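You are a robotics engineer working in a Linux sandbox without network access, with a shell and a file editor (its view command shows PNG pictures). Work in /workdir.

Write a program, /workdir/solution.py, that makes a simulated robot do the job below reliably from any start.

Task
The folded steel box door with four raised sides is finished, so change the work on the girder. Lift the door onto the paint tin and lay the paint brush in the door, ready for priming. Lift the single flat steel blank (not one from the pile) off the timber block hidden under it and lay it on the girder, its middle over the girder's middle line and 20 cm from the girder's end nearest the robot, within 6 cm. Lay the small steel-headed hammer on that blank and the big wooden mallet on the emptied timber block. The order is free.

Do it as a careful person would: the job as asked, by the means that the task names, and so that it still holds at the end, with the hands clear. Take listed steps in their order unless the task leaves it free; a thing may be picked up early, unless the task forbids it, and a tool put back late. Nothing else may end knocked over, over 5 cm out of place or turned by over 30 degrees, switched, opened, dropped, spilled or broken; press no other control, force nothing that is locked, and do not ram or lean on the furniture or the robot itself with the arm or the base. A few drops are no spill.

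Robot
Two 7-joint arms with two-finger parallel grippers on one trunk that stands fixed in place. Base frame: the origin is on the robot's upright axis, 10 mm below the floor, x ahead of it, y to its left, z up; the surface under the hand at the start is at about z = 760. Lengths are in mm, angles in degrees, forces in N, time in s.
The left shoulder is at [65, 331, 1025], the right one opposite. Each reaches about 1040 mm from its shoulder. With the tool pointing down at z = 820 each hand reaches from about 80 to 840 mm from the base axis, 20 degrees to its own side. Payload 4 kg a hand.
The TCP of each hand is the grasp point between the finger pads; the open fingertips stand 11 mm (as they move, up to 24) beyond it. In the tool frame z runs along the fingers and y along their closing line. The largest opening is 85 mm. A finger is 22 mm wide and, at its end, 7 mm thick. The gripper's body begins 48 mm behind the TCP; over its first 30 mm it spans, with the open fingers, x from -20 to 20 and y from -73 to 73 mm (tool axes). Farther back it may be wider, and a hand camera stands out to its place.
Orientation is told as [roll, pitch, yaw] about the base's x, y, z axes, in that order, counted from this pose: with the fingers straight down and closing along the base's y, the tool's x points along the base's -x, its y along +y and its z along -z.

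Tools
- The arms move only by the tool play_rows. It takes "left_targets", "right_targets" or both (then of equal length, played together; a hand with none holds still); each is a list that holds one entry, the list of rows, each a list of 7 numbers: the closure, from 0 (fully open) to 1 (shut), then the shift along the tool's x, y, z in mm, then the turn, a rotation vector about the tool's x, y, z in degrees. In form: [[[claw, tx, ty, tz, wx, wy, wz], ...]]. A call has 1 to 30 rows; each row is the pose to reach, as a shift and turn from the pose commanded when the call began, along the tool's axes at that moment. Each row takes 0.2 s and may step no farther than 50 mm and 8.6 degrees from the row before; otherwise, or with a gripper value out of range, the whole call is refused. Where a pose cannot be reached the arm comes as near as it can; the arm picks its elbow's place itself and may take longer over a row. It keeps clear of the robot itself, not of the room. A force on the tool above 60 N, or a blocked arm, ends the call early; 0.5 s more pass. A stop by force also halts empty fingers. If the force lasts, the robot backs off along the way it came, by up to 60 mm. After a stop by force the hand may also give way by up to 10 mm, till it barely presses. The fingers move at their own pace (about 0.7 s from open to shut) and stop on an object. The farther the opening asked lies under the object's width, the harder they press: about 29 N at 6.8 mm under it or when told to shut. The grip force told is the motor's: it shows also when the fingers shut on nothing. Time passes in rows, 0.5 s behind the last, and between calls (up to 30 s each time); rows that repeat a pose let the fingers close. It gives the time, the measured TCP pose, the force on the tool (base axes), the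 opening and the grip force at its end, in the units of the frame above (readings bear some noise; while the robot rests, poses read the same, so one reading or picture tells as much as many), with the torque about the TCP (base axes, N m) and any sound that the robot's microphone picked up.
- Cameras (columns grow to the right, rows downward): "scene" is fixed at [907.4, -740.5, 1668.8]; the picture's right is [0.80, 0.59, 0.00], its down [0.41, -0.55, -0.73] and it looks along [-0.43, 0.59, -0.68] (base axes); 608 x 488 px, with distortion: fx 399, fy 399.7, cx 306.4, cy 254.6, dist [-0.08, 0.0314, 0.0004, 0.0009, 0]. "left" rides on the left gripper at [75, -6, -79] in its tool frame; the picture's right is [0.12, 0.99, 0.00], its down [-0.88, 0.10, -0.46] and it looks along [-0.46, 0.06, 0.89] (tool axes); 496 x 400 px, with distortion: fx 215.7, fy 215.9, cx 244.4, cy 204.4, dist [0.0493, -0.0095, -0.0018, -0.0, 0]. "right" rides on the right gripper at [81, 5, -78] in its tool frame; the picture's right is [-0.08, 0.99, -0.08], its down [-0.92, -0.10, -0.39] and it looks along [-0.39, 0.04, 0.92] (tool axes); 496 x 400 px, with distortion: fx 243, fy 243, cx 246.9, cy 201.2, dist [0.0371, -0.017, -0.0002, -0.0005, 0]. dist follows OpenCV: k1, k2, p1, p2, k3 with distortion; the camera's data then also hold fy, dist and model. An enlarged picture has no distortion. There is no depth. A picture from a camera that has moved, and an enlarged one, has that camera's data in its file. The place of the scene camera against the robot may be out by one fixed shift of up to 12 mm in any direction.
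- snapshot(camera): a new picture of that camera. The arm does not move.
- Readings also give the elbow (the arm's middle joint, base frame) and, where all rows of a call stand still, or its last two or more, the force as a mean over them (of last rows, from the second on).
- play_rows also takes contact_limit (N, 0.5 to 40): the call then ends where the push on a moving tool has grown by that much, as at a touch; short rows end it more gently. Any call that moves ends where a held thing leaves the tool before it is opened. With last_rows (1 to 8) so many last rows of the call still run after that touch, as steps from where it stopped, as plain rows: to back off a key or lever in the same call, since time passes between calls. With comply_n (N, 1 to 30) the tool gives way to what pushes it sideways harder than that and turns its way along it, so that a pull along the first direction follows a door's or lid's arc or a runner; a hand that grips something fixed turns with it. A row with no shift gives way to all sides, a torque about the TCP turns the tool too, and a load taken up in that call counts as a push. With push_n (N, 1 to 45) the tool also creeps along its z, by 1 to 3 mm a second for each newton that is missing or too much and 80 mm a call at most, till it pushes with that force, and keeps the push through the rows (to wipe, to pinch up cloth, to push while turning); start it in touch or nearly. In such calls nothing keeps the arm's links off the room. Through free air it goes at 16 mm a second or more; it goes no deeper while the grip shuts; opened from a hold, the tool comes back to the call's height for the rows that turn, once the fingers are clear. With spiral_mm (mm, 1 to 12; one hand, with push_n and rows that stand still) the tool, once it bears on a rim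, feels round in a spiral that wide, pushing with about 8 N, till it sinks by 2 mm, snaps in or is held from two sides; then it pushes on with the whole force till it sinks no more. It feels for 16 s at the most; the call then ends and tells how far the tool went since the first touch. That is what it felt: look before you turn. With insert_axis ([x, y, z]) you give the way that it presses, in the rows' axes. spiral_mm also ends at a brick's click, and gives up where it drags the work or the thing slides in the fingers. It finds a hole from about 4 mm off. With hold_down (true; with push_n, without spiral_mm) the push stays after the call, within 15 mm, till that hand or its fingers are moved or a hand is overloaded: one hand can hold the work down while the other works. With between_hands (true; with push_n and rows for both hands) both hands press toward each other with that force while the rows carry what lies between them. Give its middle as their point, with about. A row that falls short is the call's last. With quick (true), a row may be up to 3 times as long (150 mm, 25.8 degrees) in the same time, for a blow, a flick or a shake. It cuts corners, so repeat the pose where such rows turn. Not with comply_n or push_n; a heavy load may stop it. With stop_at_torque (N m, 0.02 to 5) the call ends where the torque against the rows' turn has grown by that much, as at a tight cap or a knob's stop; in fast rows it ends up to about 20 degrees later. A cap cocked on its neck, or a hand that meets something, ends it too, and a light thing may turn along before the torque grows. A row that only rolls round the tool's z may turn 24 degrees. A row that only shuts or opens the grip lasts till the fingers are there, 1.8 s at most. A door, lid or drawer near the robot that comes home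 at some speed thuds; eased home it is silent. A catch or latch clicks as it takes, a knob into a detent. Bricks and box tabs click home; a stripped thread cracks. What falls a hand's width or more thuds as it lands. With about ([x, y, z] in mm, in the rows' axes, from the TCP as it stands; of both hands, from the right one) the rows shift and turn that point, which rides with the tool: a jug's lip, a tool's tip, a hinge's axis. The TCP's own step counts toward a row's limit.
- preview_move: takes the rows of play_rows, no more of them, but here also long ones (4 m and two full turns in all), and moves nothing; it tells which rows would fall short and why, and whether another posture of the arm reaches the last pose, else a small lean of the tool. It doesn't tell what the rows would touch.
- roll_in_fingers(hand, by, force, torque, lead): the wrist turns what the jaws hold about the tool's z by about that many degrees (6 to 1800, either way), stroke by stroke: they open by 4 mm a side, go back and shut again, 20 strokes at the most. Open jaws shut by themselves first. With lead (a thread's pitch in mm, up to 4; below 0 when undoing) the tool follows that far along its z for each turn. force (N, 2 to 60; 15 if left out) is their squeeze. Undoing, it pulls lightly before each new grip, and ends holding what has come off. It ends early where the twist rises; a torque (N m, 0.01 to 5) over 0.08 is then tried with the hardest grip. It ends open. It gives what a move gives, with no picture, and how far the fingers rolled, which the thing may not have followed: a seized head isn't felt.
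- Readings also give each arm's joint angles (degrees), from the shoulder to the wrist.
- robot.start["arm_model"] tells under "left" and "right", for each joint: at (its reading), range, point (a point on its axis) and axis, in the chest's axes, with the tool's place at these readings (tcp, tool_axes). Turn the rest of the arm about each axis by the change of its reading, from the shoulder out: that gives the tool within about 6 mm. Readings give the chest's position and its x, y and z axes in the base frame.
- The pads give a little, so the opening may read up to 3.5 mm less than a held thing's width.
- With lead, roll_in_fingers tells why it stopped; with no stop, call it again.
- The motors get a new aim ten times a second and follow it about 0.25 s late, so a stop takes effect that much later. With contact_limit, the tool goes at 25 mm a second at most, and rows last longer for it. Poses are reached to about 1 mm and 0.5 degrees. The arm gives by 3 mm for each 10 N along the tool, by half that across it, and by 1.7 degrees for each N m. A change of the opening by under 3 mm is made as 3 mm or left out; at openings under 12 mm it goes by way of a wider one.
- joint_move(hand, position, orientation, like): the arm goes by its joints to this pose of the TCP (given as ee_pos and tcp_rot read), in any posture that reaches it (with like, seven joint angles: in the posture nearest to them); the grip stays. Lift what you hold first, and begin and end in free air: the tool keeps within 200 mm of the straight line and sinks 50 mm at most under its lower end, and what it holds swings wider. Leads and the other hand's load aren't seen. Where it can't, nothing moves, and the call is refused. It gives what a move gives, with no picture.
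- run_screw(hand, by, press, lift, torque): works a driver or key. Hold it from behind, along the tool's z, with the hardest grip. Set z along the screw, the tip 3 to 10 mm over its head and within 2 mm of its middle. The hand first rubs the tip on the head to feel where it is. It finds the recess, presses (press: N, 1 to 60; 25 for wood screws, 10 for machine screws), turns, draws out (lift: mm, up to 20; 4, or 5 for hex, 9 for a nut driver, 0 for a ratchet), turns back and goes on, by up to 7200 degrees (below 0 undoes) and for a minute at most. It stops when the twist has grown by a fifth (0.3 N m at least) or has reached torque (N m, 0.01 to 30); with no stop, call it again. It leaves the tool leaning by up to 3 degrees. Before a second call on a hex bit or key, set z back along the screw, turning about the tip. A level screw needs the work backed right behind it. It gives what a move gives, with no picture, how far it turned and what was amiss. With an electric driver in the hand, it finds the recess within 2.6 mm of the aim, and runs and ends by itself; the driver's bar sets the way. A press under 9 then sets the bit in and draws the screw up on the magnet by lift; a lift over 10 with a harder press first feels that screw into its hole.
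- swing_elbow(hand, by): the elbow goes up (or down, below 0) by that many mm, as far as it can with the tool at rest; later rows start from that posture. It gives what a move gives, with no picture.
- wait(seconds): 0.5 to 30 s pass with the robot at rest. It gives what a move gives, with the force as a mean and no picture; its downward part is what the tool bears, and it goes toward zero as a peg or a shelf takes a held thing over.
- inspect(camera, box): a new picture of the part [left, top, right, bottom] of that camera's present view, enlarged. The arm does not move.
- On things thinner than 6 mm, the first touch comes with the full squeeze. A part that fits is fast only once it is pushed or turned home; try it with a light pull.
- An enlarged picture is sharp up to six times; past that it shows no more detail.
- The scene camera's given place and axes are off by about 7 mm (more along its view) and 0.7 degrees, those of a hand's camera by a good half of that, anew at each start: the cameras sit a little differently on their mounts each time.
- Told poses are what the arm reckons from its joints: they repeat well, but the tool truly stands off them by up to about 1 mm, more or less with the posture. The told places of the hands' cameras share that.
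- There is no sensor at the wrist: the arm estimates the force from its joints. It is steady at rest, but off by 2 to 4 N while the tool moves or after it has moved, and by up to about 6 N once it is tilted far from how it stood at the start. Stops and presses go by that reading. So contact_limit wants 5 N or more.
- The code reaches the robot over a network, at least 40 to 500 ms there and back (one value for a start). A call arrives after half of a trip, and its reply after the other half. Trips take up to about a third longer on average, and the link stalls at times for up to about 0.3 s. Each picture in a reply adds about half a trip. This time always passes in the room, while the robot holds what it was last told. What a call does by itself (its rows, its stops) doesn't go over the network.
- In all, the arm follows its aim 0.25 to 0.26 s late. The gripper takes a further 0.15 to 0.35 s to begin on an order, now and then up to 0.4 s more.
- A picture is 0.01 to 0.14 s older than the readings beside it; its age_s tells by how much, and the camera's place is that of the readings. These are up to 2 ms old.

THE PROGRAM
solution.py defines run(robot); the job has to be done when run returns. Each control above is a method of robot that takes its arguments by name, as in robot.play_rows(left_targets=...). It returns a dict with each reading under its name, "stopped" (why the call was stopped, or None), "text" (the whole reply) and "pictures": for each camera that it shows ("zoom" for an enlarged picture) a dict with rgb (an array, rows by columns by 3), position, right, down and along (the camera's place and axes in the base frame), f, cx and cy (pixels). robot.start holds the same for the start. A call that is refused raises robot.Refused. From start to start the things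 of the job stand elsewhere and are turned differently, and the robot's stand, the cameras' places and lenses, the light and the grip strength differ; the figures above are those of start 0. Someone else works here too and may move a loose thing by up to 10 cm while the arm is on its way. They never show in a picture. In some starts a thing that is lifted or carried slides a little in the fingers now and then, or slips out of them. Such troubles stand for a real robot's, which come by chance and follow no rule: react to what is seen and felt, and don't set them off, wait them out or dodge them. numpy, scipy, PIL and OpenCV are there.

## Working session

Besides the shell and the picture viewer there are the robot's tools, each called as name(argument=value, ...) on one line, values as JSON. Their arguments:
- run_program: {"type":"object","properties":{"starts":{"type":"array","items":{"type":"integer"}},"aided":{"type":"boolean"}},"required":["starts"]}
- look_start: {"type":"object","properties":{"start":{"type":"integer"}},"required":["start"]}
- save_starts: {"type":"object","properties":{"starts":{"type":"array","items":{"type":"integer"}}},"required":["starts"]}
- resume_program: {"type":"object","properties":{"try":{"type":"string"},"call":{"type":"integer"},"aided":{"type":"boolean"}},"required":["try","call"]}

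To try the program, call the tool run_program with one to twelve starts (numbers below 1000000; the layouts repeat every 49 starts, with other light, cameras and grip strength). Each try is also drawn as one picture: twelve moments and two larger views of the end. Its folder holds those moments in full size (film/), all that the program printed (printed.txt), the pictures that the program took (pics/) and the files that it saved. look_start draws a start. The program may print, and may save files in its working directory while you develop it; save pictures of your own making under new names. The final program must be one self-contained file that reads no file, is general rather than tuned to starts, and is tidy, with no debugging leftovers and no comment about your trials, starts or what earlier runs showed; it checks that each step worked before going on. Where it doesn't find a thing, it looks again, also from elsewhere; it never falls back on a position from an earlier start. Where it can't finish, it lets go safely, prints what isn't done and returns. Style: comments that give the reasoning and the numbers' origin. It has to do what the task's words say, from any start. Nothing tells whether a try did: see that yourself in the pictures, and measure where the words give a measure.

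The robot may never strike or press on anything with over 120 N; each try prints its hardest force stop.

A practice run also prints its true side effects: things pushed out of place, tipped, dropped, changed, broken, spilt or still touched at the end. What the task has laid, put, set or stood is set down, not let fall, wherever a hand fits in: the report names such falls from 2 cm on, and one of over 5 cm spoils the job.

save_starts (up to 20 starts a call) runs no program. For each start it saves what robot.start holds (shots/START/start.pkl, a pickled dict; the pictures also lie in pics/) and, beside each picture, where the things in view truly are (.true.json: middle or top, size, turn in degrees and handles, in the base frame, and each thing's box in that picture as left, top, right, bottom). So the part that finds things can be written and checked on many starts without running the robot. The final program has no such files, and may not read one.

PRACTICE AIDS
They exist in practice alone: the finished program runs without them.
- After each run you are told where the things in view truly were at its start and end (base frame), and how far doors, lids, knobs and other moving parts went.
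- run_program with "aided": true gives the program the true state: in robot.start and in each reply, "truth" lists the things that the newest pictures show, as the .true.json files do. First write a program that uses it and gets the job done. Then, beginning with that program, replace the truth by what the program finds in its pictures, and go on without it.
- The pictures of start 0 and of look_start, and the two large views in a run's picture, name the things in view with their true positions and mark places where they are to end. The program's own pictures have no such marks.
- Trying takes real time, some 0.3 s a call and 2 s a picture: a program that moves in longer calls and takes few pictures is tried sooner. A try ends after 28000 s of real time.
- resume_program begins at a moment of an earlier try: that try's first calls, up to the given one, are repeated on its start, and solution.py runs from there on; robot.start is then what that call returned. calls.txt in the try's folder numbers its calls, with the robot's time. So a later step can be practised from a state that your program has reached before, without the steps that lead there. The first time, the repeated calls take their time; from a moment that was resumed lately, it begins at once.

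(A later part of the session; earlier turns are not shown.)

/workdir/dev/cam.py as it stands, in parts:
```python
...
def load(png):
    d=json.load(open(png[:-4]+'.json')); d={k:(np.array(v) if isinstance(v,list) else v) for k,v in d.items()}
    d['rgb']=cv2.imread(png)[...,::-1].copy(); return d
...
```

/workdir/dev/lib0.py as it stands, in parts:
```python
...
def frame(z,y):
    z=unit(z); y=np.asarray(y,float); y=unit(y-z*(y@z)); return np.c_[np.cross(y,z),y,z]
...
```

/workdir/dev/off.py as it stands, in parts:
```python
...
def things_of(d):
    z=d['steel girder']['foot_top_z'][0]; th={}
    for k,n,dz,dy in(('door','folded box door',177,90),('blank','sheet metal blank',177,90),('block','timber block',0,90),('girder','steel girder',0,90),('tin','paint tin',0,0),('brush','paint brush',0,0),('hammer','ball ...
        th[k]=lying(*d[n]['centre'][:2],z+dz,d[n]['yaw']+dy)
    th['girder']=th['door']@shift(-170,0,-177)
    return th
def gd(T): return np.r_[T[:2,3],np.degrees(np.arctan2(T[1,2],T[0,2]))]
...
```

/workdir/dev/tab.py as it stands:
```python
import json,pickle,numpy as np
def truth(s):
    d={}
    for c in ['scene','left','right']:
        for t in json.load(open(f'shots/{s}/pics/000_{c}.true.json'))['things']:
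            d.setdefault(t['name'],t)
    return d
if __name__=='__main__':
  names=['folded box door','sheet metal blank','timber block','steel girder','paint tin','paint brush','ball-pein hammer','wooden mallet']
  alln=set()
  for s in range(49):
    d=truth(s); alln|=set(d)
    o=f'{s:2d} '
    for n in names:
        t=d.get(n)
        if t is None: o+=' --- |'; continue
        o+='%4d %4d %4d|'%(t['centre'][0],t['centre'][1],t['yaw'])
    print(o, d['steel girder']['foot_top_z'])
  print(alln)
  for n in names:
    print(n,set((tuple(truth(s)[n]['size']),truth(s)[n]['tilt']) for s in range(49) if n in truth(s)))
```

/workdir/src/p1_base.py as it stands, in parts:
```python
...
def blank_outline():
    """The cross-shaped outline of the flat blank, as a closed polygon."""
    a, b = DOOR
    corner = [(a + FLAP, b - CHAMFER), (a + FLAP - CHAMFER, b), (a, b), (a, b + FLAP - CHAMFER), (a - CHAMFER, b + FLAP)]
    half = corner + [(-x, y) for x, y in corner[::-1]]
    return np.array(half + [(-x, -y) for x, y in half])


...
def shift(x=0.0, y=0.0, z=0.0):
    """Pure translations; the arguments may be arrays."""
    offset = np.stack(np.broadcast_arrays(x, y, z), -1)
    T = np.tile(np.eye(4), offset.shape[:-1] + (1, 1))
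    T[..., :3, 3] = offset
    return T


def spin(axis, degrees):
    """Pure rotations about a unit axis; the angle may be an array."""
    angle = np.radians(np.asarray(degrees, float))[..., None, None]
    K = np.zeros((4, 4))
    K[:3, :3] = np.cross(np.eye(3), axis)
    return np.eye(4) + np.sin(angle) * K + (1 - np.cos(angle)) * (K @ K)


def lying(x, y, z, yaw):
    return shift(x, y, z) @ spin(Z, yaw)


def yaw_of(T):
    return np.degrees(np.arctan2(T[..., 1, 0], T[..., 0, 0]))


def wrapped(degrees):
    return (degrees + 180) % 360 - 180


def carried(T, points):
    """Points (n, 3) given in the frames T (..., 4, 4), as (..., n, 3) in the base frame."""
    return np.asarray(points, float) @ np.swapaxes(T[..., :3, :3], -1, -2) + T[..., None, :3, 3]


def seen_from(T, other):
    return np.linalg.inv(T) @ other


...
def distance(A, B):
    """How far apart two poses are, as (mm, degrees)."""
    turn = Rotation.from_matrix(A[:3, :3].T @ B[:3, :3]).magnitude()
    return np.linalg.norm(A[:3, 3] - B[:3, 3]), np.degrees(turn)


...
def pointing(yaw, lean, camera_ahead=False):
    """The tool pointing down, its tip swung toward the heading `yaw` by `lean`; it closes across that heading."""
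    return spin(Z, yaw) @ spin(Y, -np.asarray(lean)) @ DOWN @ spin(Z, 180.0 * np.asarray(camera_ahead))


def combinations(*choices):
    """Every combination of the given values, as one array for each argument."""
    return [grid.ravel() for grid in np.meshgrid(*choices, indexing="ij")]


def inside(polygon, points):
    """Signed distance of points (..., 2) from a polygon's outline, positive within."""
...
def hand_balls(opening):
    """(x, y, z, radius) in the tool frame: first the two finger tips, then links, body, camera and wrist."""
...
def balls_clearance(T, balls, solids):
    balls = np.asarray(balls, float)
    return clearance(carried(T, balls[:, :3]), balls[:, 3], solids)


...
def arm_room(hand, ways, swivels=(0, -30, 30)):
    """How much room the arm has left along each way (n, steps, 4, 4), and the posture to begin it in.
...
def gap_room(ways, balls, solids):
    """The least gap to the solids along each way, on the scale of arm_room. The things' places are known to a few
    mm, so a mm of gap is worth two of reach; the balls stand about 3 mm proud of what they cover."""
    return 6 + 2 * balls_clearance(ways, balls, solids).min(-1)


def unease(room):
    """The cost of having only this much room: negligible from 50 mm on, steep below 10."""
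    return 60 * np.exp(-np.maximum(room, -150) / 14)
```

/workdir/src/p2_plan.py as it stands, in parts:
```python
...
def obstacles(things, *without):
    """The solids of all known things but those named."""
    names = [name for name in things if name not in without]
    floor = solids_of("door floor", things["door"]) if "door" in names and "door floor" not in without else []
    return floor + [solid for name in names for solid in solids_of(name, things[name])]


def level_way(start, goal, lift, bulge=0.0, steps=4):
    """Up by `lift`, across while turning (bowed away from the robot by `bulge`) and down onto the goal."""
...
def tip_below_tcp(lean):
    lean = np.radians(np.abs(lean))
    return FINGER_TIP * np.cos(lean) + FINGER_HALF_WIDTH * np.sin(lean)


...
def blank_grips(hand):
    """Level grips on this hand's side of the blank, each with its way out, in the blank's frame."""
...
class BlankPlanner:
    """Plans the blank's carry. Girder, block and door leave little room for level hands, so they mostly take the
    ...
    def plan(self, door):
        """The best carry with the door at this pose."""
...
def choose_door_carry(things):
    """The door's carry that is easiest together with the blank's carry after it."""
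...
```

View /workdir/start0/pics/000_scene.png

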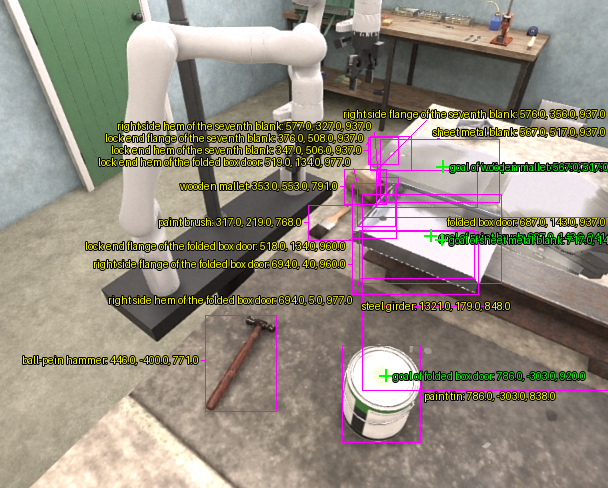

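```bash
cd /workdir; cat > src/p2b_tools.py <<'EOF'


CARRY_HEIGHT = 275.0       # over the table: 50 mm above the door's rim on the girder


def tool_grips(name):
    """Grips across the handle, leaning along it, with the camera on either side."""
    tool = TOOLS[name]
    # The mallet's head is as high as the fingers are long, so the hand may only lean away from it.
    leans = np.arange(0 if name == "mallet" else -45, 46, 11.25)
    lean, ahead = combinations(leans, (False, True))
    handle = np.interp(tool.grip, *np.array(tool.half_widths)[:, [0, 2]].T)
    height = np.maximum(handle + 3, 2.5 + tip_below_tcp(lean))
    # The pads cross the handle below the TCP, so a leaning hand stands back by as much.
    back = np.minimum(height - handle, 15) * np.tan(np.radians(lean))
    return shift(tool.grip - back, 0, height) @ pointing(0, lean, ahead), lean


def bearing_surface(T):
    """What a thing at the pose T lies on, as a solid."""
    return Solid(T, (400, 400), 0, -50, 0)


def plan_tool(name, things, goals, goal_cost):
    """The best one-handed carry of a tool to one of the goals. One that reaches under a sheet is first drawn out."""
    start, tool = things[name], TOOLS[name]
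    solids = obstacles(things, name)
    high = things["girder"][2, 3] + CARRY_HEIGHT
    balls = hand_balls(TOOL_OPENING)
    grips, lean = tool_grips(name)
    # The finger tips go down to 2.5 mm over the surface; the rest of the hand has to keep well off it.
    usable = balls_clearance(grips, balls[4:], [bearing_surface(shift())]) > 8
    grips, lean = grips[usable], lean[usable]

    def raised(T, height):
        T = T.copy()
        T[..., 2, 3] = np.maximum(T[..., 2, 3], height)
        return T

    def column(T):
        """Poses from T up to the carrying height, along a new axis."""
        return np.stack([raised(T, height) for height in np.linspace(T[..., 2, 3].min(), high, 8)], -3)

    def hand_room(hand, poses):
        return np.minimum(arm_room(hand, poses, (0,))[0], gap_room(poses, balls, solids))

    def way_out(T, grip):
        """The empty hand's way: out along the fingers, then straight up."""
        clear = T @ grip @ shift(z=-55)
        return np.concatenate([(T @ grip)[..., None, :, :], column(clear)], -3)

    draws = np.array([0, 40, -40, 80, -80, 130, -130, 180, -180, 240, -240])
    drawn = start @ shift(draws, 0, 10)
    lifts = np.concatenate([start @ shift(draws[:, None] * [0.33, 0.67], 0, 10), column(drawn)], 1)
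    lift_room = gap_room(lifts, tool.balls, solids + OWN_BODY)
    # A tool that starts close beside something can do no better than not to come closer.
    lift_room = np.where(lift_room >= gap_room(lifts[0, :1], tool.balls, solids) - 1, np.maximum(lift_room, 25), lift_room)

    options = []
    for hand in HANDS:
        for grip, grip_lean in zip(grips, lean):
            pick = np.minimum(hand_room(hand, way_out(start, grip)[None]), np.minimum(lift_room, hand_room(hand, lifts @ grip)))
            pick_cost = unease(pick) + 0.05 * np.abs(draws) + 0.1 * abs(grip_lean)
            d = pick_cost.argmin()
            place = arm_room(hand, np.stack([goals @ grip, raised(goals, high) @ grip], 1), (0,))[0]
            place_cost = unease(place) + goal_cost
            options += [(pick_cost[d] + place_cost[g], hand, grip, grip_lean, d, g) for g in np.argsort(place_cost)[:12]]

    best = None
    for at_least, hand, grip, grip_lean, d, g in sorted(options, key=lambda option: option[0])[:120]:
        if best is not None and at_least > best.cost:
            break
        # Across with the hand on a straight line, while the tool turns about it one way round or the other.
        a, b = lifts[d, -1] @ shift(tool.grip), raised(goals[g], high) @ shift(tool.grip)
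        short_turn = wrapped(yaw_of(b) - yaw_of(a))
        for turn in (short_turn, short_turn - 360 * np.sign(short_turn)):
            share = np.linspace(0, 1, 13)[1:]
            x, y = (a[:2, 3] + share[:, None] * (b[:2, 3] - a[:2, 3])).T
            across = lying(x, y, high, yaw_of(a) + share * turn) @ shift(-tool.grip)
            approach, retreat = way_out(start, grip)[::-1], way_out(goals[g], grip)
            way = np.concatenate([start[None], start[None] @ shift(z=10), drawn[d, None], lifts[d, -1:], across, goals[g, None]])
            poses = np.concatenate([approach, lifts[d] @ grip, across @ grip, retreat])
            reach, posture = arm_room(hand, poses[None])
            room = min(reach[0], gap_room(poses, balls, solids), lift_room[d], gap_room(across, tool.balls, OWN_BODY))
            cost = 2 * unease(room) + goal_cost[g] + 0.05 * abs(draws[d]) + 0.1 * abs(grip_lean) + 0.015 * abs(turn)
            if best is None or cost < best.cost:
                hold = Hold(grip, [*approach[[0, -2, -1]]], [*seen_from(goals[g], retreat[[1, -1]])], posture[0])
                best = Carry(cost, room, {hand: hold}, way, goals[g])
    return best


def tool_outline(name):
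    """The tool's outline as a polygon of (x, y, height)."""
    side = np.array(TOOLS[name].half_widths, float)
    return np.concatenate([side, side[::-1] * [1, -1, 1]])


def margin_within(name, poses, polygon):
    """How far the tool's outline keeps inside the polygon, for poses in the polygon's frame."""
    return inside(polygon, carried(poses, tool_outline(name))[..., :2]).min(-1)


def rectangle(half):
    return np.array([(1, 1), (-1, 1), (-1, -1), (1, -1)]) * np.array(half)


def brush_goals(things):
    """Flat on the door's floor, clear of its sides. The hand comes down over the tin, so as not to tip the door."""
    x, y, yaw = combinations((-40, 0, 40), (-40, 0, 40), np.arange(0, 360, 15.0))
    poses = lying(x, y, 1, yaw)
    goals = things["door"] @ poses
    on_tin = things["door"][2, 3] < things["girder"][2, 3] + (TRESTLE + TIN_HEIGHT) / 2
    middle = things["tin" if on_tin else "door"][:2, 3]
    off = np.linalg.norm((goals @ shift(TOOLS["brush"].grip))[:, :2, 3] - middle, axis=-1)
    fits = margin_within("brush", poses, rectangle(DOOR)) > 25
    return goals[fits], (0.001 * (x ** 2 + y ** 2) + 0.02 * np.maximum(off - 50, 0) ** 2)[fits]


def hammer_goals(things):
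    """Wholly on the blank, with its weight over the girder so that the sheet cannot tip."""
    x, y, yaw = combinations(np.arange(170, 320, 30.0) - 120, (-25, 0, 25), np.arange(0, 360, 15.0))
    goals = things["girder"] @ lying(x, y, TRESTLE + 1, yaw) @ shift(-TOOLS["hammer"].mass_at)
    poses = seen_from(things["blank"], goals)
    fits = margin_within("hammer", poses, blank_outline()) > 20
    return goals[fits], (0.001 * (poses[:, :2, 3] ** 2).sum(-1) + 0.004 * y ** 2)[fits]


def mallet_goals(things):
    """Along the block, the head 60 mm from its middle: weight and handle both bear on it. The handle then dips
    4 degrees more than on the table, to meet the block's far edge."""
    end, askew = combinations((0, 180), (-8, 0, 8))
    head = things["block"] @ spin(Z, end) @ lying(60, 0, TRESTLE + 42, askew)
    return head @ spin(Y, -4) @ shift(-130, 0, -42), 0.3 * np.abs(askew)


TOOL_GOALS = {"brush": brush_goals, "hammer": hammer_goals, "mallet": mallet_goals}
EOF
cat > dev/t5.py <<'EOF'
import sys; sys.path.insert(0,'dev')
from off import *
import pickle,os
for s in [int(a) for a in sys.argv[1:]] or range(49):
    th=things_of(truth(s)); t=time.time()
    f=f'v/plan{s}.pkl'
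    if os.path.exists(f): dg,bg,info=pickle.load(open(f,'rb'))
    else:
        c=choose_door_carry(th); b=BlankPlanner(th).plan(c.goal); dg,bg=c.goal,b.goal
        g=seen_from(th['girder'],bg)
        info='door r%.0f yaw%.0f off%.0f short%.0f | blank r%.0f %s'%(c.room,yaw_of(c.goal)-yaw_of(th['girder']),np.linalg.norm((c.goal-th['tin'])[:2,3]),distance(c.goal,c.way[-1])[0],b.room,np.r_[g[:2,3],yaw_of(g)])
        pickle.dump((dg,bg,info),open(f,'wb'))
    th['door']=dg; th['blank']=bg
    o=f'{s} {info}'; t=time.time()
    for n in ('brush','hammer','mallet'):
        c=plan_tool(n,th,*TOOL_GOALS[n](th)); (h,hold),=c.holds.items()
        o+=' | %s %s c%.0f r%.0f l%.0f d%.0f'%(n[0],h[0],c.cost,c.room,np.degrees(np.arcsin(hold.grip[0,2])),seen_from(c.way[0],c.way[2])[0,3])
        th[n]=c.goal
    print(o,'%.1fs'%(time.time()-t),flush=True)
EOF
export OMP_NUM_THREADS=1 OPENBLAS_NUM_THREADS=1; (python dev/t5.py $(seq 0 2 48) > v/a.txt 2>&1 &) ; python dev/t5.py $(seq 1 2 47) > v/b.txt 2>&1; sleep 20; sort -n v/a.txt v/b.txt
```

```text
0 door r51 yaw-16 off0 short0 | blank r15 [200.   0.   0.] | b r c31 r21 l-34 d0 | h l c32 r21 l-34 d0 | m l c16 r33 l34 d0 1.3s
1 door r35 yaw-32 off0 short100 | blank r52 [200.   0.   0.] | b r c31 r21 l-34 d0 | h r c31 r21 l-34 d0 | m l c15 r36 l45 d0 1.2s
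2 door r56 yaw-8 off0 short0 | blank r24 [228.  -0.  -7.] | b r c31 r21 l-34 d0 | h r c41 r21 l45 d-40 | m l c15 r36 l45 d0 1.0s
3 door r53 yaw-24 off0 short0 | blank r25 [200.   0.   0.] | b r c31 r21 l34 d-0 | h l c35 r21 l-34 d-40 | m l c15 r36 l45 d0 1.1s
4 door r40 yaw-24 off0 short25 | blank r29 [200.   0.   8.] | b r c31 r21 l-34 d0 | h r c31 r21 l-34 d0 | m l c17 r29 l0 d-0 1.3s
5 door r24 yaw-24 off0 short0 | blank r17 [214.  16. -15.] | b r c33 r21 l-34 d40 | h r c33 r19 l-22 d-0 | m l c15 r36 l45 d0 1.1s
6 door r54 yaw8 off0 short0 | blank r23 [214.   0.   0.] | b r c32 r19 l-22 d-0 | h l c32 r21 l-34 d0 | m l c15 r36 l45 d-0 1.4s
7 door r37 yaw-32 off0 short75 | blank r32 [200.  -0.  15.] | b r c31 r21 l-34 d0 | h r c32 r21 l-34 d0 | m l c16 r29 l0 d-0 1.3s
8 door r53 yaw-8 off0 short0 | blank r19 [214.   0.   0.] | b r c31 r21 l34 d0 | h r c93 r5 l-11 d-0 | m l c15 r36 l45 d0 0.8s
9 door r35 yaw-24 off0 short50 | blank r33 [200.   0.   8.] | b r c31 r21 l34 d-0 | h r c284 r-12 l-22 d-40 | m l c17 r33 l34 d0 0.7s
10 door r52 yaw-24 off0 short0 | blank r34 [200.  -0.   7.] | b r c206 r-7 l45 d-40 | h l c64 r13 l22 d-40 | m l c15 r36 l45 d0 0.8s
11 door r51 yaw-24 off0 short0 | blank r14 [228.  -0. -15.] | b r c31 r21 l34 d0 | h r c33 r21 l-34 d-0 | m l c15 r36 l45 d-0 1.2s
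12 door r29 yaw-32 off0 short100 | blank r23 [186.  -0.  23.] | b r c30 r21 l-34 d0 | h r c40 r19 l-22 d40 | m l c15 r36 l45 d0 0.6s
13 door r52 yaw-16 off0 short0 | blank r31 [200.   0.   0.] | b r c31 r21 l34 d0 | h r c32 r21 l-34 d0 | m l c17 r36 l45 d40 1.5s
14 door r29 yaw0 off0 short0 | blank r39 [200.   0.  -0.] | b r c32 r21 l-34 d0 | h l c33 r21 l-34 d40 | m l c16 r33 l34 d0 0.9s
15 door r52 yaw0 off0 short0 | blank r29 [200. -16.  -7.] | b r c33 r21 l-34 d40 | h r c133 r-1 l-45 d40 | m l c15 r36 l45 d0 0.9s
16 door r55 yaw-32 off0 short0 | blank r12 [200.  -0. -30.] | b r c34 r19 l22 d-40 | h l c203 r-6 l22 d-80 | m l c20 r26 l0 d0 1.0s
17 door r70 yaw-8 off0 short0 | blank r17 [200. -16.  -7.] | b r c32 r19 l22 d0 | h l c40 r17 l11 d0 | m l c15 r36 l45 d0 1.5s
18 door r55 yaw-16 off0 short0 | blank r0 [228.  16. -15.] | b r c30 r21 l34 d0 | h r c32 r21 l-34 d0 | m l c15 r36 l45 d0 1.5s
19 door r53 yaw8 off18 short0 | blank r8 [200.  -0.  -0.] | b r c31 r21 l-34 d0 | h r c59 r16 l45 d-80 | m l c15 r36 l45 d0 1.0s
20 door r50 yaw-8 off0 short0 | blank r9 [214.  16.  -8.] | b r c31 r21 l-34 d0 | h r c33 r19 l-22 d0 | m l c16 r33 l34 d-0 1.4s
21 door r28 yaw-32 off0 short25 | blank r40 [200.   0.   8.] | b r c31 r21 l34 d-0 | h r c43 r17 l-11 d40 | m l c17 r29 l0 d-0 0.7s
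22 door r38 yaw-24 off0 short25 | blank r9 [214.  16. -15.] | b r c32 r21 l34 d0 | h r c45 r17 l-11 d-0 | m l c17 r29 l0 d0 0.6s
23 door r23 yaw-8 off0 short0 | blank r20 [200.   0.   7.] | b r c31 r21 l34 d0 | h r c32 r21 l-34 d0 | m l c90 r5 l0 d80 1.2s
24 door r42 yaw-24 off0 short0 | blank r18 [214.   0.   0.] | b r c33 r19 l-22 d-0 | h l c32 r21 l-34 d0 | m l c1435 r-35 l0 d0 1.2s
25 door r23 yaw-32 off0 short25 | blank r30 [200.  -0. -15.] | b r c31 r21 l-34 d0 | h r c32 r21 l-34 d0 | m l c17 r29 l0 d-0 1.4s
26 door r30 yaw-32 off0 short0 | blank r31 [200.  -0.  -0.] | b r c32 r19 l-22 d0 | h r c2772 r-44 l11 d0 | m l c16 r33 l34 d0 1.0s
27 door r55 yaw-16 off0 short0 | blank r41 [214.   0.  -0.] | b r c33 r21 l-34 d40 | h r c32 r21 l-34 d0 | m l c16 r29 l0 d0 0.9s
28 door r26 yaw-32 off0 short100 | blank r21 [200. -16.  30.] | b r c30 r21 l34 d0 | h r c34 r19 l-22 d-0 | m l c15 r36 l45 d0 1.4s
29 door r53 yaw0 off18 short0 | blank r15 [200. -16.  -8.] | b r c62 r10 l-34 d0 | h r c200 r-6 l34 d-0 | m l c16 r29 l0 d0 0.6s
30 door r66 yaw-16 off18 short0 | blank r11 [214. -16.  -7.] | b r c31 r21 l34 d0 | h l c387 r-16 l-45 d40 | m l c15 r36 l45 d0 1.3s
31 door r54 yaw0 off0 short0 | blank r34 [214.   0.   0.] | b r c31 r21 l34 d0 | h l c37 r20 l-45 d40 | m l c15 r36 l45 d0 1.4s
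32 door r53 yaw-48 off18 short0 | blank r22 [214.   0.  -0.] | b r c30 r21 l-34 d0 | h r c94 r7 l45 d-40 | m l c16 r33 l34 d0 1.0s
33 door r24 yaw-32 off0 short25 | blank r16 [214.   0.  22.] | b r c30 r21 l34 d0 | h r c32 r21 l-34 d0 | m l c20 r29 l0 d80 1.2s
34 door r22 yaw-32 off0 short25 | blank r36 [214.   0. -15.] | b r c34 r19 l22 d-40 | h r c39 r17 l-11 d0 | m l c18 r29 l11 d40 0.9s
35 door r53 yaw-32 off0 short0 | blank r16 [172. -16.  -8.] | b r c31 r21 l-34 d0 | h l c134 r-0 l34 d-80 | m l c15 r36 l45 d-0 0.9s
36 door r52 yaw-40 off0 short0 | blank r36 [200.  -0.   8.] | b r c31 r21 l-34 d0 | h r c48 r16 l-11 d0 | m l c15 r36 l45 d0 0.9s
37 door r56 yaw-8 off0 short0 | blank r9 [214.  16. -23.] | b r c95 r5 l-22 d-130 | h r c400 r-16 l45 d-40 | m l c15 r36 l45 d-0 0.8s
38 door r41 yaw-24 off0 short0 | blank r13 [228.   0. -15.] | b r c31 r21 l-34 d0 | h r c32 r21 l-34 d-0 | m l c15 r36 l45 d0 1.1s
39 door r50 yaw-32 off0 short0 | blank r35 [200.  -0.   7.] | b r c31 r21 l34 d0 | h l c479 r-19 l22 d-40 | m l c15 r36 l45 d0 1.0s
40 door r49 yaw-32 off0 short0 | blank r36 [200.  -0.  -0.] | b r c31 r21 l-45 d0 | h r c34 r19 l-22 d-0 | m l c41 r19 l11 d130 1.1s
41 door r53 yaw-8 off0 short0 | blank r31 [200.   0.  -0.] | b r c31 r21 l34 d0 | h r c33 r21 l-45 d-0 | m l c15 r36 l45 d-0 1.2s
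42 door r54 yaw-16 off18 short0 | blank r4 [172.  16. -15.] | b r c31 r21 l34 d0 | h r c42 r17 l11 d-40 | m l c17 r29 l0 d0 1.0s
43 door r50 yaw0 off0 short0 | blank r-10 [200.   0. -23.] | b r c33 r21 l34 d-40 | h l c175 r-4 l34 d-80 | m l c15 r36 l45 d0 1.0s
44 door r54 yaw-24 off0 short0 | blank r16 [200.   0.   7.] | b r c30 r21 l-34 d-0 | h l c33 r21 l-34 d40 | m l c15 r36 l45 d0 1.4s
45 door r30 yaw-32 off0 short50 | blank r8 [214.   0. -23.] | b r c31 r21 l-34 d0 | h r c33 r21 l-34 d-0 | m l c15 r36 l45 d0 1.5s
46 door r54 yaw-24 off0 short0 | blank r19 [200.   0.   0.] | b r c33 r21 l34 d-40 | h l c47 r16 l-22 d130 | m l c15 r36 l45 d0 1.5s
47 door r52 yaw0 off0 short0 | blank r36 [200.  -0.  -0.] | b r c31 r21 l34 d0 | h r c32 r21 l-34 d0 | m l c15 r36 l45 d0 1.2s
48 door r25 yaw-16 off0 short25 | blank r29 [172.  16.  22.] | b r c31 r21 l34 d0 | h r c39 r17 l11 d0 | m l c16 r33 l34 d0 0.9s
```

```bash
cd /workdir; cat dev/t4.py; export OMP_NUM_THREADS=1; python dev/t4.py 43 18 42 19; python dev/tab.py | head -49
```

```text
import sys; sys.path.insert(0,'dev')
from off import *
for s in [int(a) for a in sys.argv[1:]]:
    th=things_of(truth(s)); c=choose_door_carry(th); th['door']=c.goal; b=BlankPlanner(th).plan(c.goal)
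    print(s,b.room)
    for h,H in b.holds.items():
        P=np.array([*H.approach[:2],*(T@H.grip for T in b.way),*(b.way[-1]@r for r in H.retreat)])
        q,w,e=arm_posture(h,P,0)
        print(h,'span',np.linalg.norm(w,axis=-1),'q6',q[:,5],'post',H.posture)
        print('   own',balls_clearance(P,hand_balls(40)[8:],OWN_BODY),'room',arm_room(h,P[None])[0])
        for n in th:
            if n!='blank':
                g=balls_clearance(P,hand_balls(34),solids_of(n,th[n]))
                if g.min()<30: print('   ',n,g)
43 -10.237879447121813
left span [702. 709. 677. 670. 660. 657. 662. 676. 698. 728. 735. 748. 741.] q6 [118. 116. 110. 111. 109. 106. 104. 101.  99.  98.  97. 103. 103.] post [-58.  74.   0.  35. -79. 118.  22.]
   own [497. 497. 484. 484. 483. 490. 506. 530. 560. 598. 598. 591. 591.] room [-10.]
    block [176. 154.  93. 117.  72.  42.  26.  27.  48.  53.  -3.  -0.  75.]
right span [490. 500. 549. 540. 507. 477. 448. 421. 396. 375. 389. 341. 325.] q6 [80. 83. 81. 78. 81. 83. 84. 85. 86. 87. 90. 92. 88.] post [ 79.  50.   0.  98. -74. -80. -59.]
   own [ 76.  76.  41.  41.  73. 106. 108. 107. 115. 129. 129. 104. 104.] room [25.]
    girder [128.  97. 125. 152. 107.  73.  63.  58.  50.  52.  23.  72. 100.]
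    mallet [134.  24.  24. 119. 119. 121. 135. 161. 182. 194. 133. 177. 239.]
18 0.49093691589223454
left span [683. 689. 664. 657. 650. 649. 657. 673. 696. 725. 732. 731. 725.] q6 [112. 111. 105. 106. 103.  99.  96.  93.  90.  87.  87.  92.  92.] post [-52.  70.   0.  44. -80. 112.  26.]
   own [497. 497. 491. 491. 497. 511. 531. 547. 570. 599. 599. 599. 599.] room [6.]
    block [176. 154.  93. 117.  73.  44.  26.  35.  52.  53.  -3.   2.  74.]
right span [443. 453. 502. 493. 456. 422. 391. 363. 339. 321. 335. 290. 274.] q6 [ 80.  85.  82.  79.  80.  81.  82.  84.  85.  86.  94. 101.  89.] post [ 76.  45.   0. 108. -70. -80. -65.]
   own [ 87.  87.  89.  89. 113. 112. 120. 137. 162. 192. 192. 147. 147.] room [31.]
    girder [127.  95. 123. 150. 104.  66.  51.  43.  32.  46.  24.  64.  93.]
42 3.769533915077325
left span [660. 668. 634. 626. 635. 648. 659. 663. 661. 656. 664. 670. 662.] q6 [117. 115. 109. 111. 107. 103. 100.  97.  94.  92.  92.  96.  97.] post [-64.  70. -32.  53. -50. 104.  26.]
   own [450. 450. 435. 435. 462. 493. 518. 534. 535. 530. 530. 534. 534.] room [39.]
right span [254. 272. 323. 307. 302. 301. 296. 284. 268. 254. 272. 284. 266.] q6 [ 92. 103.  98.  87.  88.  88.  89.  90.  91.  90.  90.  84.  90.] post [ 26.  40.   0. 143.  54. -92. -88.]
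   own [127. 127. 181. 181. 176. 175. 170. 158. 141. 128. 128. 138. 138.] room [11.]
    door [173. 157. 168. 178. 138. 108.  68.  43.  45.  49.   8.  20.  69.]
    girder [ 78.  -1.  17.  57.  46.  31.  27.  27.  38.  64.   8.  88. 122.]
    mallet [137.  33.  24. 119. 124. 144. 175. 206. 231. 261. 216. 275. 320.]
19 7.985539521752855
left span [597. 606. 597. 588. 533. 481. 432. 390. 355. 330. 346. 300. 281.] q6 [122. 117. 111. 115. 109. 103.  98.  94.  91.  89.  91.  87.  90.] post [-98.  64. -34.  72. -40. 107.  37.]
   own [351. 351. 367. 367. 327. 295. 272. 260. 229. 204. 204. 155. 155.] room [29.]
    block [164. 140.  55.  87.  64.  48.  34.  37.  45.  56.  17.  23.  84.]
    girder [475. 467. 419. 425. 359. 295. 231. 170. 115.  72.  28.  69. 108.]
right span [499. 510. 565. 556. 497. 441. 389. 342. 302. 273. 292. 271. 251.] q6 [ 69.  75.  71.  66.  69.  73.  77.  82.  88.  93. 108. 114.  94.] post [ 76.  50.   0.  96. -54. -69. -63.]
   own [ 86.  86.  35.  35.  97. 119. 122. 144. 175. 147. 147. 124. 124.] room [8.]
    door [401. 395. 453. 457. 391. 326. 261. 198. 134.  72.  61.   1.  39.]
    mallet [134.  24.  37. 124. 119. 120. 140. 181. 234. 292. 252. 309. 352.]
 0  687  143  -87| 567  517  -87| 567  517  -87|1321  179  -87| 786 -303  175| 317  219  -92| 446 -400  103| 353  553 -104| [759.0, 936.0]
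 1  844   13  -90| 745  393  -90| 745  393  -90|1479   15  -90| 802 -573  -40| 447   41 -125| 500 -452  125| 407  431  -72| [741.0, 918.0]
 2  624  -62  -96| 565  326  -96| 565  326  -96|1256 -126  -96| 715 -453  170| 274  -88   79| 460 -447   68| 327  260  -96| [760.0, 937.0]
 3  670  228  -84| 534  596  -84| 534  596  -84|1302  294  -84| 791 -246   35| 409   36   82| 442 -231   50| 268  442  -75| [754.0, 931.0]
 4  756  -63  -92| 668  319  -92| 668  319  -92|1391  -79  -92| 769 -494   -3| 368 -140  115| 417 -490 -146| 291  238  -93| [747.0, 924.0]
 5  667   -1  -93| 585  383  -93| 585  383  -93|1301  -28  -93| 816 -435  122| 377    5 -165| 456 -297 -135| 350  315  -93| [758.0, 935.0]
 6  657  231  -88| 543  607  -88| 543  607  -88|1291  258  -88| 654 -298   19| 306  226  151| 298 -394   76| 333  507  -96| [759.0, 936.0]
 7  730  -57  -91| 636  324  -91| 636  324  -91|1365  -63  -91| 775 -558 -165| 422 -166   97| 280 -228  -84| 347  123 -148| [746.0, 923.0]
 8  750   68  -84| 613  436  -84| 613  436  -84|1382  134  -84| 852 -309   26| 442  -20  -39| 536 -486   41| 368  449  -87| [758.0, 935.0]
 9  780  138  -88| 665  513  -88| 665  513  -88|1414  166  -88| 873 -434  -81| 447 -101   81| 489 -312   13| 408  281 -170| [755.0, 932.0]
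10  712  116  -94| 638  502  -94| 638  502  -94|1345   76  -94| 782 -386   67| 479   52   89| 473 -264  -32| 397  437  -90| [749.0, 926.0]
11  669  104  -86| 543  476  -86| 543  476  -86|1302  152  -86| 732 -347 -165| 340   37  -61| 394 -349   46| 320  369  -86| [745.0, 922.0]
12  826   28  -88| 712  404  -88| 712  404  -88|1460   54  -88| 827 -560   85| 471   30  163| 567 -434  170| 414  339 -101| [742.0, 919.0]
13  713   41  -94| 638  426  -94| 638  426  -94|1347    4  -94| 739 -402   42| 378   42  -47| 395 -491   83| 437  499  -96| [742.0, 919.0]
14  775   -5  -89| 668  373  -89| 668  373  -89|1410   10  -89| 819 -366 -164| 358 -227   25| 497 -430  152| 359   54   73| [744.0, 921.0]
15  731   18  -96| 670  406  -96| 670  406  -96|1363  -44  -96| 534 -430    9| 468 -127  170| 352 -392   86| 415  131   85| [740.0, 917.0]
16  668   34  -84| 527  402  -84| 527  402  -84|1298  107  -84| 659 -343  -24| 354    6    1| 380 -312  -11| 290  262  -98| [751.0, 928.0]
17  695  190  -91| 605  572  -91| 605  572  -91|1330  178  -91| 693 -190 -110| 363  139   14| 350 -106 -100| 376  501  -96| [741.0, 918.0]
18  706  -20  -92| 619  362  -92| 619  362  -92|1341  -38  -92| 668 -480   51| 401  -76  -49| 392 -438   89| 337  329 -106| [753.0, 930.0]
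19  658  138  -93| 577  523  -93| 577  523  -93|1292  109  -93| 551 -361  106| 301  -94   87| 301 -452   64| 335  371  -82| [744.0, 921.0]
20  721  -19  -88| 606  356  -88| 606  356  -88|1356   10  -88| 676 -431   -5| 336 -122  -76| 427 -403  -97| 372  220  -84| [747.0, 924.0]
21  790  -13  -87| 673  362  -87| 673  362  -87|1424   19  -87| 784 -495  121| 373 -238 -128| 500 -423  176| 371  271  -67| [755.0, 932.0]
22  735   66  -83| 592  431  -83| 592  431  -83|1365  141  -83| 911 -352  -22| 541 -149  106| 475 -420  -16| 328  269  -70| [740.0, 917.0]
23  701  116  -86| 577  490  -86| 577  490  -86|1334  160  -86| 762 -428  -53| 345   38  -56| 396 -311  -69| 536  318  179| [759.0, 936.0]
24  649  157  -88| 536  534  -88| 536  534  -88|1283  182  -88| 729 -433 -139| 275  116 -118| 379 -438  101| 523  332 -167| [752.0, 929.0]
25  688   49  -84| 548  416  -84| 548  416  -84|1319  121  -84| 777 -507   60| 490 -217  112| 363 -428  -77| 319  311  -80| [756.0, 933.0]
26  782  -65  -92| 699  318  -92| 699  318  -92|1417  -89  -92| 668 -551  -69| 359 -399  113| 523 -347  -74| 418   32   57| [756.0, 933.0]
27  717  171  -86| 592  544  -86| 592  544  -86|1350  218  -86| 651 -421  -72| 508 -183   76| 376 -272  -87| 441  326 -154| [757.0, 934.0]
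28  715  -48  -94| 643  338  -94| 643  338  -94|1348  -92  -94| 713 -649   34| 373 -207  -79| 398 -418   22| 401  287  -91| [747.0, 924.0]
29  696  137  -92| 607  520  -92| 607  520  -92|1331  122  -92| 687 -252  -84| 359  177  175| 402 -312 -171| 527  359 -158| [744.0, 921.0]
30  688  161  -96| 627  549  -96| 627  549  -96|1320  100  -96| 650 -210 -116| 371   78   78| 439 -259   85| 377  429  -94| [759.0, 936.0]
31  738  124  -94| 664  510  -94| 664  510  -94|1372   86  -94| 619 -384  -85| 393   60   19| 384 -472   93| 391  465  -93| [741.0, 918.0]
32  661  141  -93| 578  525  -93| 578  525  -93|1295  116  -93| 603 -339  -78| 328   -8  -98| 339 -455   48| 340  360   87| [759.0, 936.0]
33  724    5  -96| 662  393  -96| 662  393  -96|1357  -54  -96| 641 -608  119| 297 -245  -97| 450 -291  -98| 493  226  165| [744.0, 921.0]
34  650   72  -85| 517  442  -85| 517  442  -85|1282  132  -85| 777 -510 -177| 348  -23    9| 495 -330  -69| 383  261 -171| [750.0, 927.0]
35  651   72  -92| 562  455  -92| 562  455  -92|1286   57  -92| 643 -402 -115| 321 -106  169| 361 -348  -10| 336  367  -95| [746.0, 923.0]
36  764   53  -93| 687  438  -93| 687  438  -93|1398   19  -93| 687 -455 -146| 455    4 -122| 394 -286  -11| 463  357 -101| [750.0, 927.0]
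37  652   13  -93| 574  399  -93| 574  399  -93|1286  -20  -93| 518 -422  -35| 443 -197   12| 270 -490   73| 344  324  -96| [760.0, 937.0]
38  660   60  -90| 558  440  -90| 558  440  -90|1295   68  -90| 762 -425  -59| 282   18  -90| 395 -286  -62| 331  366  -92| [752.0, 929.0]
39  775  174  -85| 644  544  -85| 644  544  -85|1408  230  -85| 811 -309   10| 398    3  -72| 456 -233  -14| 344  505  -73| [752.0, 929.0]
40  686   72  -96| 624  459  -96| 624  459  -96|1319   12  -96| 676 -443  -63| 359    2  156| 411 -320   45| 494  304  174| [744.0, 921.0]
41  712  255  -86| 583  626  -86| 583  626  -86|1345  308  -86| 783 -274   51| 406  196   78| 395 -193  -99| 357  547  -80| [740.0, 917.0]
42  604  -61  -90| 506  319  -90| 506  319  -90|1239  -60  -90| 630 -399  115| 276 -155  -87| 293 -506   -9| 275  228  -90| [748.0, 925.0]
43  696   30  -92| 607  413  -92| 607  413  -92|1331   15  -92| 603 -403  168| 382  -51  -27| 365 -328    3| 375  323  -90| [745.0, 922.0]
44  694  118  -86| 569  490  -86| 569  490  -86|1327  165  -86| 759 -341  151| 373   62  132| 496 -289  116| 310  395  -87| [747.0, 924.0]
45  645   50  -92| 559  433  -92| 559  433  -92|1280   31  -92| 691 -564  103| 320   16 -113| 414 -400   43| 323  359  -92| [743.0, 920.0]
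46  688  177  -85| 558  547  -85| 558  547  -85|1321  232  -85| 730 -373   59| 405    2   16| 561 -292  109| 286  461  -79| [754.0, 931.0]
47  787   59  -96| 727  446  -96| 727  446  -96|1419   -3  -96| 676 -449 -161| 434  -69  -24| 360 -308  -78| 481  508  -98| [759.0, 936.0]
48  698  -94  -94| 626  292  -94| 626  292  -94|1332 -136  -94| 821 -464  -34| 282 -245  -91| 400 -460  160| 392  352  -90| [748.0, 925.0]
```

```bash
cd /workdir; cat > dev/t6.py <<'EOF'
import sys; sys.path.insert(0,'dev')
from off import *
import pickle
for s in [int(a) for a in sys.argv[1:]]:
    th=things_of(truth(s)); dg,bg,info=pickle.load(open(f'v/plan{s}.pkl','rb')); th['door']=dg
    P=BlankPlanner(th); ds=[Solid(dg,DOOR,0,0,RIM)]
    print(s,info)
    R={}
    for h in HANDS:
        G=P.grips[h]
        gap=np.minimum(P.gap[h],[gap_room(goal@G,P.balls,ds) for goal in P.goals])
        R[h]=np.minimum(gap,P.reach[h]); 
        print(h,len(G),'of',len(blank_grips(h)))
    m=np.minimum(R['left'].max(1),R['right'].max(1))
    for g in np.argsort(-m)[:8]:
        gg=seen_from(th['girder'],P.goals[g]); o=f'{np.r_[gg[:2,3],yaw_of(gg)]} {m[g]:.0f}'
        for h in HANDS:
            for i in np.argsort(-R[h][g])[:2]:
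                grip=P.grips[h][i,0]
                o+=f' | {h[0]} {gd(grip)} {R[h][g,i]:.0f} '+str(np.array([arm_room(h,(level_way(P.start,P.goals[g],l,b,6)@grip)[None])[0][0] for l,b in((95,0),(95,120),(95,200),(200,120))]))
        print(o)
EOF
export OMP_NUM_THREADS=1; python dev/t6.py 43 18 42 45
```

```text
43 door r50 yaw0 off0 short0 | blank r-10 [200.   0. -23.]
left 293 of 708
right 253 of 708
[228. -16.  -8.] 13 | l [-170.  115.  -40.] 13 [ 84. 102. 102. 114.] | l [-140.  145.  -30.] 7 [ 74.  97.  97. 110.] | r [-140. -175.   10.] 16 [23. 23. 23. 21.] | r [-130. -175.   10.] 16 [30. 30. 30. 26.]
[214. -16.  -8.] 10 | l [-170.  115.  -40.] 26 [ 76.  89.  89. 103.] | l [-160.  125.  -40.] 7 [ 90. 102. 102. 113.] | r [-140. -175.   10.] 10 [23. 23. 23. 21.] | r [-130. -175.   10.] 9 [29. 29. 29. 26.]
[200. -16.  -8.] 3 | l [-160.  125.  -40.] 16 [ 79.  88.  88. 102.] | l [-170.  115.  -40.] 14 [65. 75. 75. 89.] | r [-140. -175.   10.] 3 [23. 23. 23. 20.] | r [-130. -175.   10.] 2 [29. 29. 29. 26.]
[200.   0.  -8.] 1 | l [-170.  115.  -40.] 1 [71. 79. 79. 93.] | l [-160.  135.  -30.] -16 [44. 54. 54. 66.] | r [-140. -175.   10.] 16 [23. 23. 23. 21.] | r [-130. -175.   10.] 15 [29. 29. 29. 26.]
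[214.   0.  -8.] 1 | l [-170.  115.  -40.] 1 [ 81.  93.  93. 106.] | l [-160.  135.  -30.] -9 [54. 64. 64. 79.] | r [-130. -175.   10.] 18 [30. 30. 30. 26.] | r [-140. -175.   10.] 16 [23. 23. 23. 21.]
[186.   0.  -8.] 1 | l [-170.  115.  -40.] 1 [61. 66. 66. 80.] | l [-160.  125.  -40.] -16 [75. 79. 79. 93.] | r [-140. -175.   10.] 10 [23. 23. 23. 20.] | r [-130. -175.   10.] 9 [29. 29. 29. 26.]
[228.  16.  -0.] -0 | l [-160.  125.  -40.] -0 [60. 67. 67. 81.] | l [-170.  115.  -50.] -1 [ 97. 101. 101.  87.] | r [-140. -175.   10.] 2 [23. 23. 23. 21.] | r [-130. -175.   10.] -2 [30. 30. 30. 26.]
[214.  16.  -0.] -1 | l [-170.  115.  -50.] 6 [87. 88. 88. 87.] | l [-160.  135.  -40.] -9 [55. 55. 55. 71.] | r [-140. -175.   10.] -1 [23. 23. 23. 21.] | r [-130. -175.   10.] -2 [30. 30. 30. 26.]
18 door r55 yaw-16 off0 short0 | blank r0 [228.  16. -15.]
left 334 of 708
right 254 of 708
[228.  -0.  -0.] 23 | l [-170.  115.  -50.] 27 [ 84. 101. 101. 104.] | l [-140.  175.    0.] 12 [-53.   8.   8.  25.] | r [-140. -175.    0.] 23 [28. 28. 28. 25.] | r [-160. -125.   40.] 12 [35. 53. 53. 65.]
[214. -16.  -8.] 19 | l [-170.  115.  -40.] 21 [ 65.  93.  93. 106.] | l [-160.  125.  -40.] 6 [ 75. 105. 105. 118.] | r [-140. -175.    0.] 19 [28. 28. 28. 25.] | r [-170. -125.   60.] 12 [43. 64. 64. 76.]
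[200.  -0.  -0.] 17 | l [-160.  125.  -50.] 17 [76. 84. 84. 98.] | l [-170.  115.  -50.] 13 [63. 73. 73. 87.] | r [-170. -115.   50.] 19 [31. 54. 54. 66.] | r [-140. -175.    0.] 3 [24. 24. 24. 25.]
[228. -16.  -8.] 16 | l [-170.  115.  -40.] 16 [ 70. 107. 107. 120.] | l [-140.  145.  -30.] 6 [ 64. 104. 104. 116.] | r [-140. -175.    0.] 29 [28. 28. 28. 25.] | r [-160. -125.   50.] 16 [35. 47. 47. 60.]
[228. -16.  -0.] 16 | l [-170.  115.  -50.] 30 [ 79. 100. 100. 104.] | l [-140.  175.    0.] 26 [-56.   8.   8.  25.] | r [-140. -175.    0.] 16 [28. 28. 28. 25.] | r [-140. -175.    0.] -2 [28. 28. 28. 25.]
[172. -16.  -0.] 15 | l [-170.  125.  -60.] 34 [90. 90. 90. 75.] | l [-150.  145.  -50.] 9 [65. 67. 67. 81.] | r [-160. -135.   40.] 15 [-15.  -2.  -2.  15.] | r [-160. -125.   40.] 12 [-12.  -3.  -3.  15.]
[172. -16.  -8.] 15 | l [-170.  115.  -50.] 15 [ 88.  98.  98. 104.] | l [-150.  135.  -40.] -3 [65. 76. 76. 89.] | r [-150. -135.   50.] 18 [-5. -0. -0. 17.] | r [-150. -145.   50.] 17 [-8. -1. -1. 16.]
[214.  -0.  -0.] 14 | l [-170.  115.  -50.] 26 [ 75.  87.  87. 100.] | l [-160.  125.  -50.] 14 [ 87.  98.  98. 103.] | r [-140. -175.    0.] 14 [28. 28. 28. 25.] | r [-170. -115.   50.] 4 [40. 67. 67. 79.]
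42 door r54 yaw-16 off18 short0 | blank r4 [172.  16. -15.]
left 434 of 708
right 60 of 708
[172.   0. -15.] 15 | l [ 90. 175. -70.] 43 [ 67.  24. -49.  17.] | l [120. 175. -70.] 39 [ 46.  -0. -76.  -7.] | r [-150. -165.   80.] 15 [-10.  20.  20.  38.] | r [-150. -155.   80.] 9 [-9. 18. 18. 36.]
[172.  16. -15.] 6 | l [ 90. 175. -70.] 43 [ 67.  21. -52.  14.] | l [120. 175. -70.] 39 [ 44.  -3. -78. -10.] | r [-150. -165.   80.] 6 [-11.  13.  12.  31.] | r [-150. -155.   80.] 4 [-10.  11.  11.  29.]
[172. -16. -15.] 6 | l [ 90. 175. -70.] 43 [ 67.  27. -46.  20.] | l [120. 175. -70.] 39 [ 47.   2. -73.  -4.] | r [-150. -155.   80.] 6 [-8. 26. 26. 43.] | r [-150. -165.   80.] 6 [-10.  29.  28.  46.]
[200. -16. -23.] 4 | l [ 60. 175. -60.] 73 [ 71.  53. -12.  46.] | l [  0. 175. -70.] 49 [ 70.  51. -13.  44.] | r [-150. -155.   80.] 4 [-27. -13. -13.   7.] | r [-150. -165.   80.] 0 [-29. -12. -13.   8.]
[214.   0. -23.] 2 | l [ 30. 175. -60.] 60 [82. 67.  3. 59.] | l [ 60. 175. -60.] 58 [ 56.  43. -23.  34.] | r [-150. -155.   80.] 2 [-18.  -6.  -6.  14.] | r [-150. -165.   80.] 0 [-20.  -6.  -6.  13.]
[200.   0. -23.] 0 | l [ 60. 175. -60.] 71 [ 69.  50. -14.  43.] | l [  0. 175. -70.] 46 [ 68.  48. -16.  40.] | r [-150. -165.   80.] 0 [-29. -19. -19.   2.] | r [-150. -155.   80.] -0 [-27. -19. -19.   2.]
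[186.  16. -15.] -2 | l [120. 175. -60.] 56 [ 83.  43. -31.  35.] | l [120. 175. -60.] 56 [ 83.  43. -31.  35.] | r [-130. -165.   70.] -2 [-32.  -9.  -9.  11.] | r [-150. -155.   80.] -3 [-1. 24. 23. 41.]
[214. -16. -23.] -3 | l [ 60. 175. -60.] 59 [ 57.  44. -21.  37.] | l [ 30. 175. -60.] 56 [83. 70.  6. 62.] | r [-150. -165.   80.] -3 [-20.   0.  -0.  19.] | r [-150. -155.   80.] -5 [-18.  -0.  -0.  19.]
45 door r30 yaw-32 off0 short50 | blank r8 [214.   0. -23.]
left 292 of 708
right 222 of 708
[214.  16.  23.] 40 | l [-140.  175.    0.] 45 [-175.  -29.   19.   -9.] | l [-140.  175.    0.] 37 [-175.  -29.   19.   -9.] | r [-160. -125.   50.] 40 [68. 84. 84. 83.] | r [-130. -165.   30.] 39 [49. 58. 58. 57.]
[200.   0.  23.] 40 | l [-140.  175.    0.] 44 [-179.  -37.   16.  -17.] | l [-140.  175.    0.] 35 [-179.  -37.   16.  -17.] | r [-160. -125.   50.] 40 [58. 84. 84. 83.] | r [-130. -165.   30.] 39 [36. 58. 58. 57.]
[172. -16.  23.] 39 | l [-140.  175.    0.] 39 [-172.  -52.   11.  -30.] | l [-140.  175.    0.] 16 [-172.  -52.   11.  -30.] | r [-150. -145.   50.] 44 [48. 79. 79. 79.] | r [-150. -135.   50.] 41 [51. 83. 83. 83.]
[186.  16.  30.] 39 | l [-140.  175.    0.] 48 [-171.  -52.    7.  -30.] | l [-130.  165.  -10.] 23 [-159.  -42.   20.  -21.] | r [-130. -165.   30.] 39 [49. 58. 58. 57.] | r [-140. -165.   30.] 39 [40. 55. 55. 55.]
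[200.  16.  30.] 39 | l [-140.  175.    0.] 41 [-164.  -48.    8.  -26.] | l [-140.  175.  -10.] 35 [-318.  -46.   16.  -24.] | r [-130. -165.   30.] 39 [54. 57. 57. 57.] | r [-140. -165.   30.] 39 [45. 55. 55. 55.]
[228.  16.  23.] 39 | l [-140.  175.    0.] 46 [-177.  -25.   21.   -6.] | l [-140.  175.    0.] 42 [-177.  -25.   21.   -6.] | r [-130. -165.   30.] 39 [57. 58. 58. 57.] | r [-140. -165.   30.] 39 [47. 55. 55. 55.]
[186. -16.  23.] 37 | l [-140.  175.    0.] 37 [-169.  -45.   12.  -23.] | l [-140.  175.    0.] 28 [-169.  -45.   12.  -23.] | r [-160. -125.   50.] 40 [51. 84. 84. 83.] | r [-160. -135.   50.] 38 [47. 80. 80. 79.]
[186.   0.  23.] 36 | l [-140.  175.    0.] 36 [-178.  -44.   15.  -23.] | l [-140.  175.    0.] 30 [-178.  -44.   15.  -23.] | r [-150. -135.   50.] 41 [61. 83. 83. 83.] | r [-160. -125.   50.] 40 [55. 84. 84. 83.]
```

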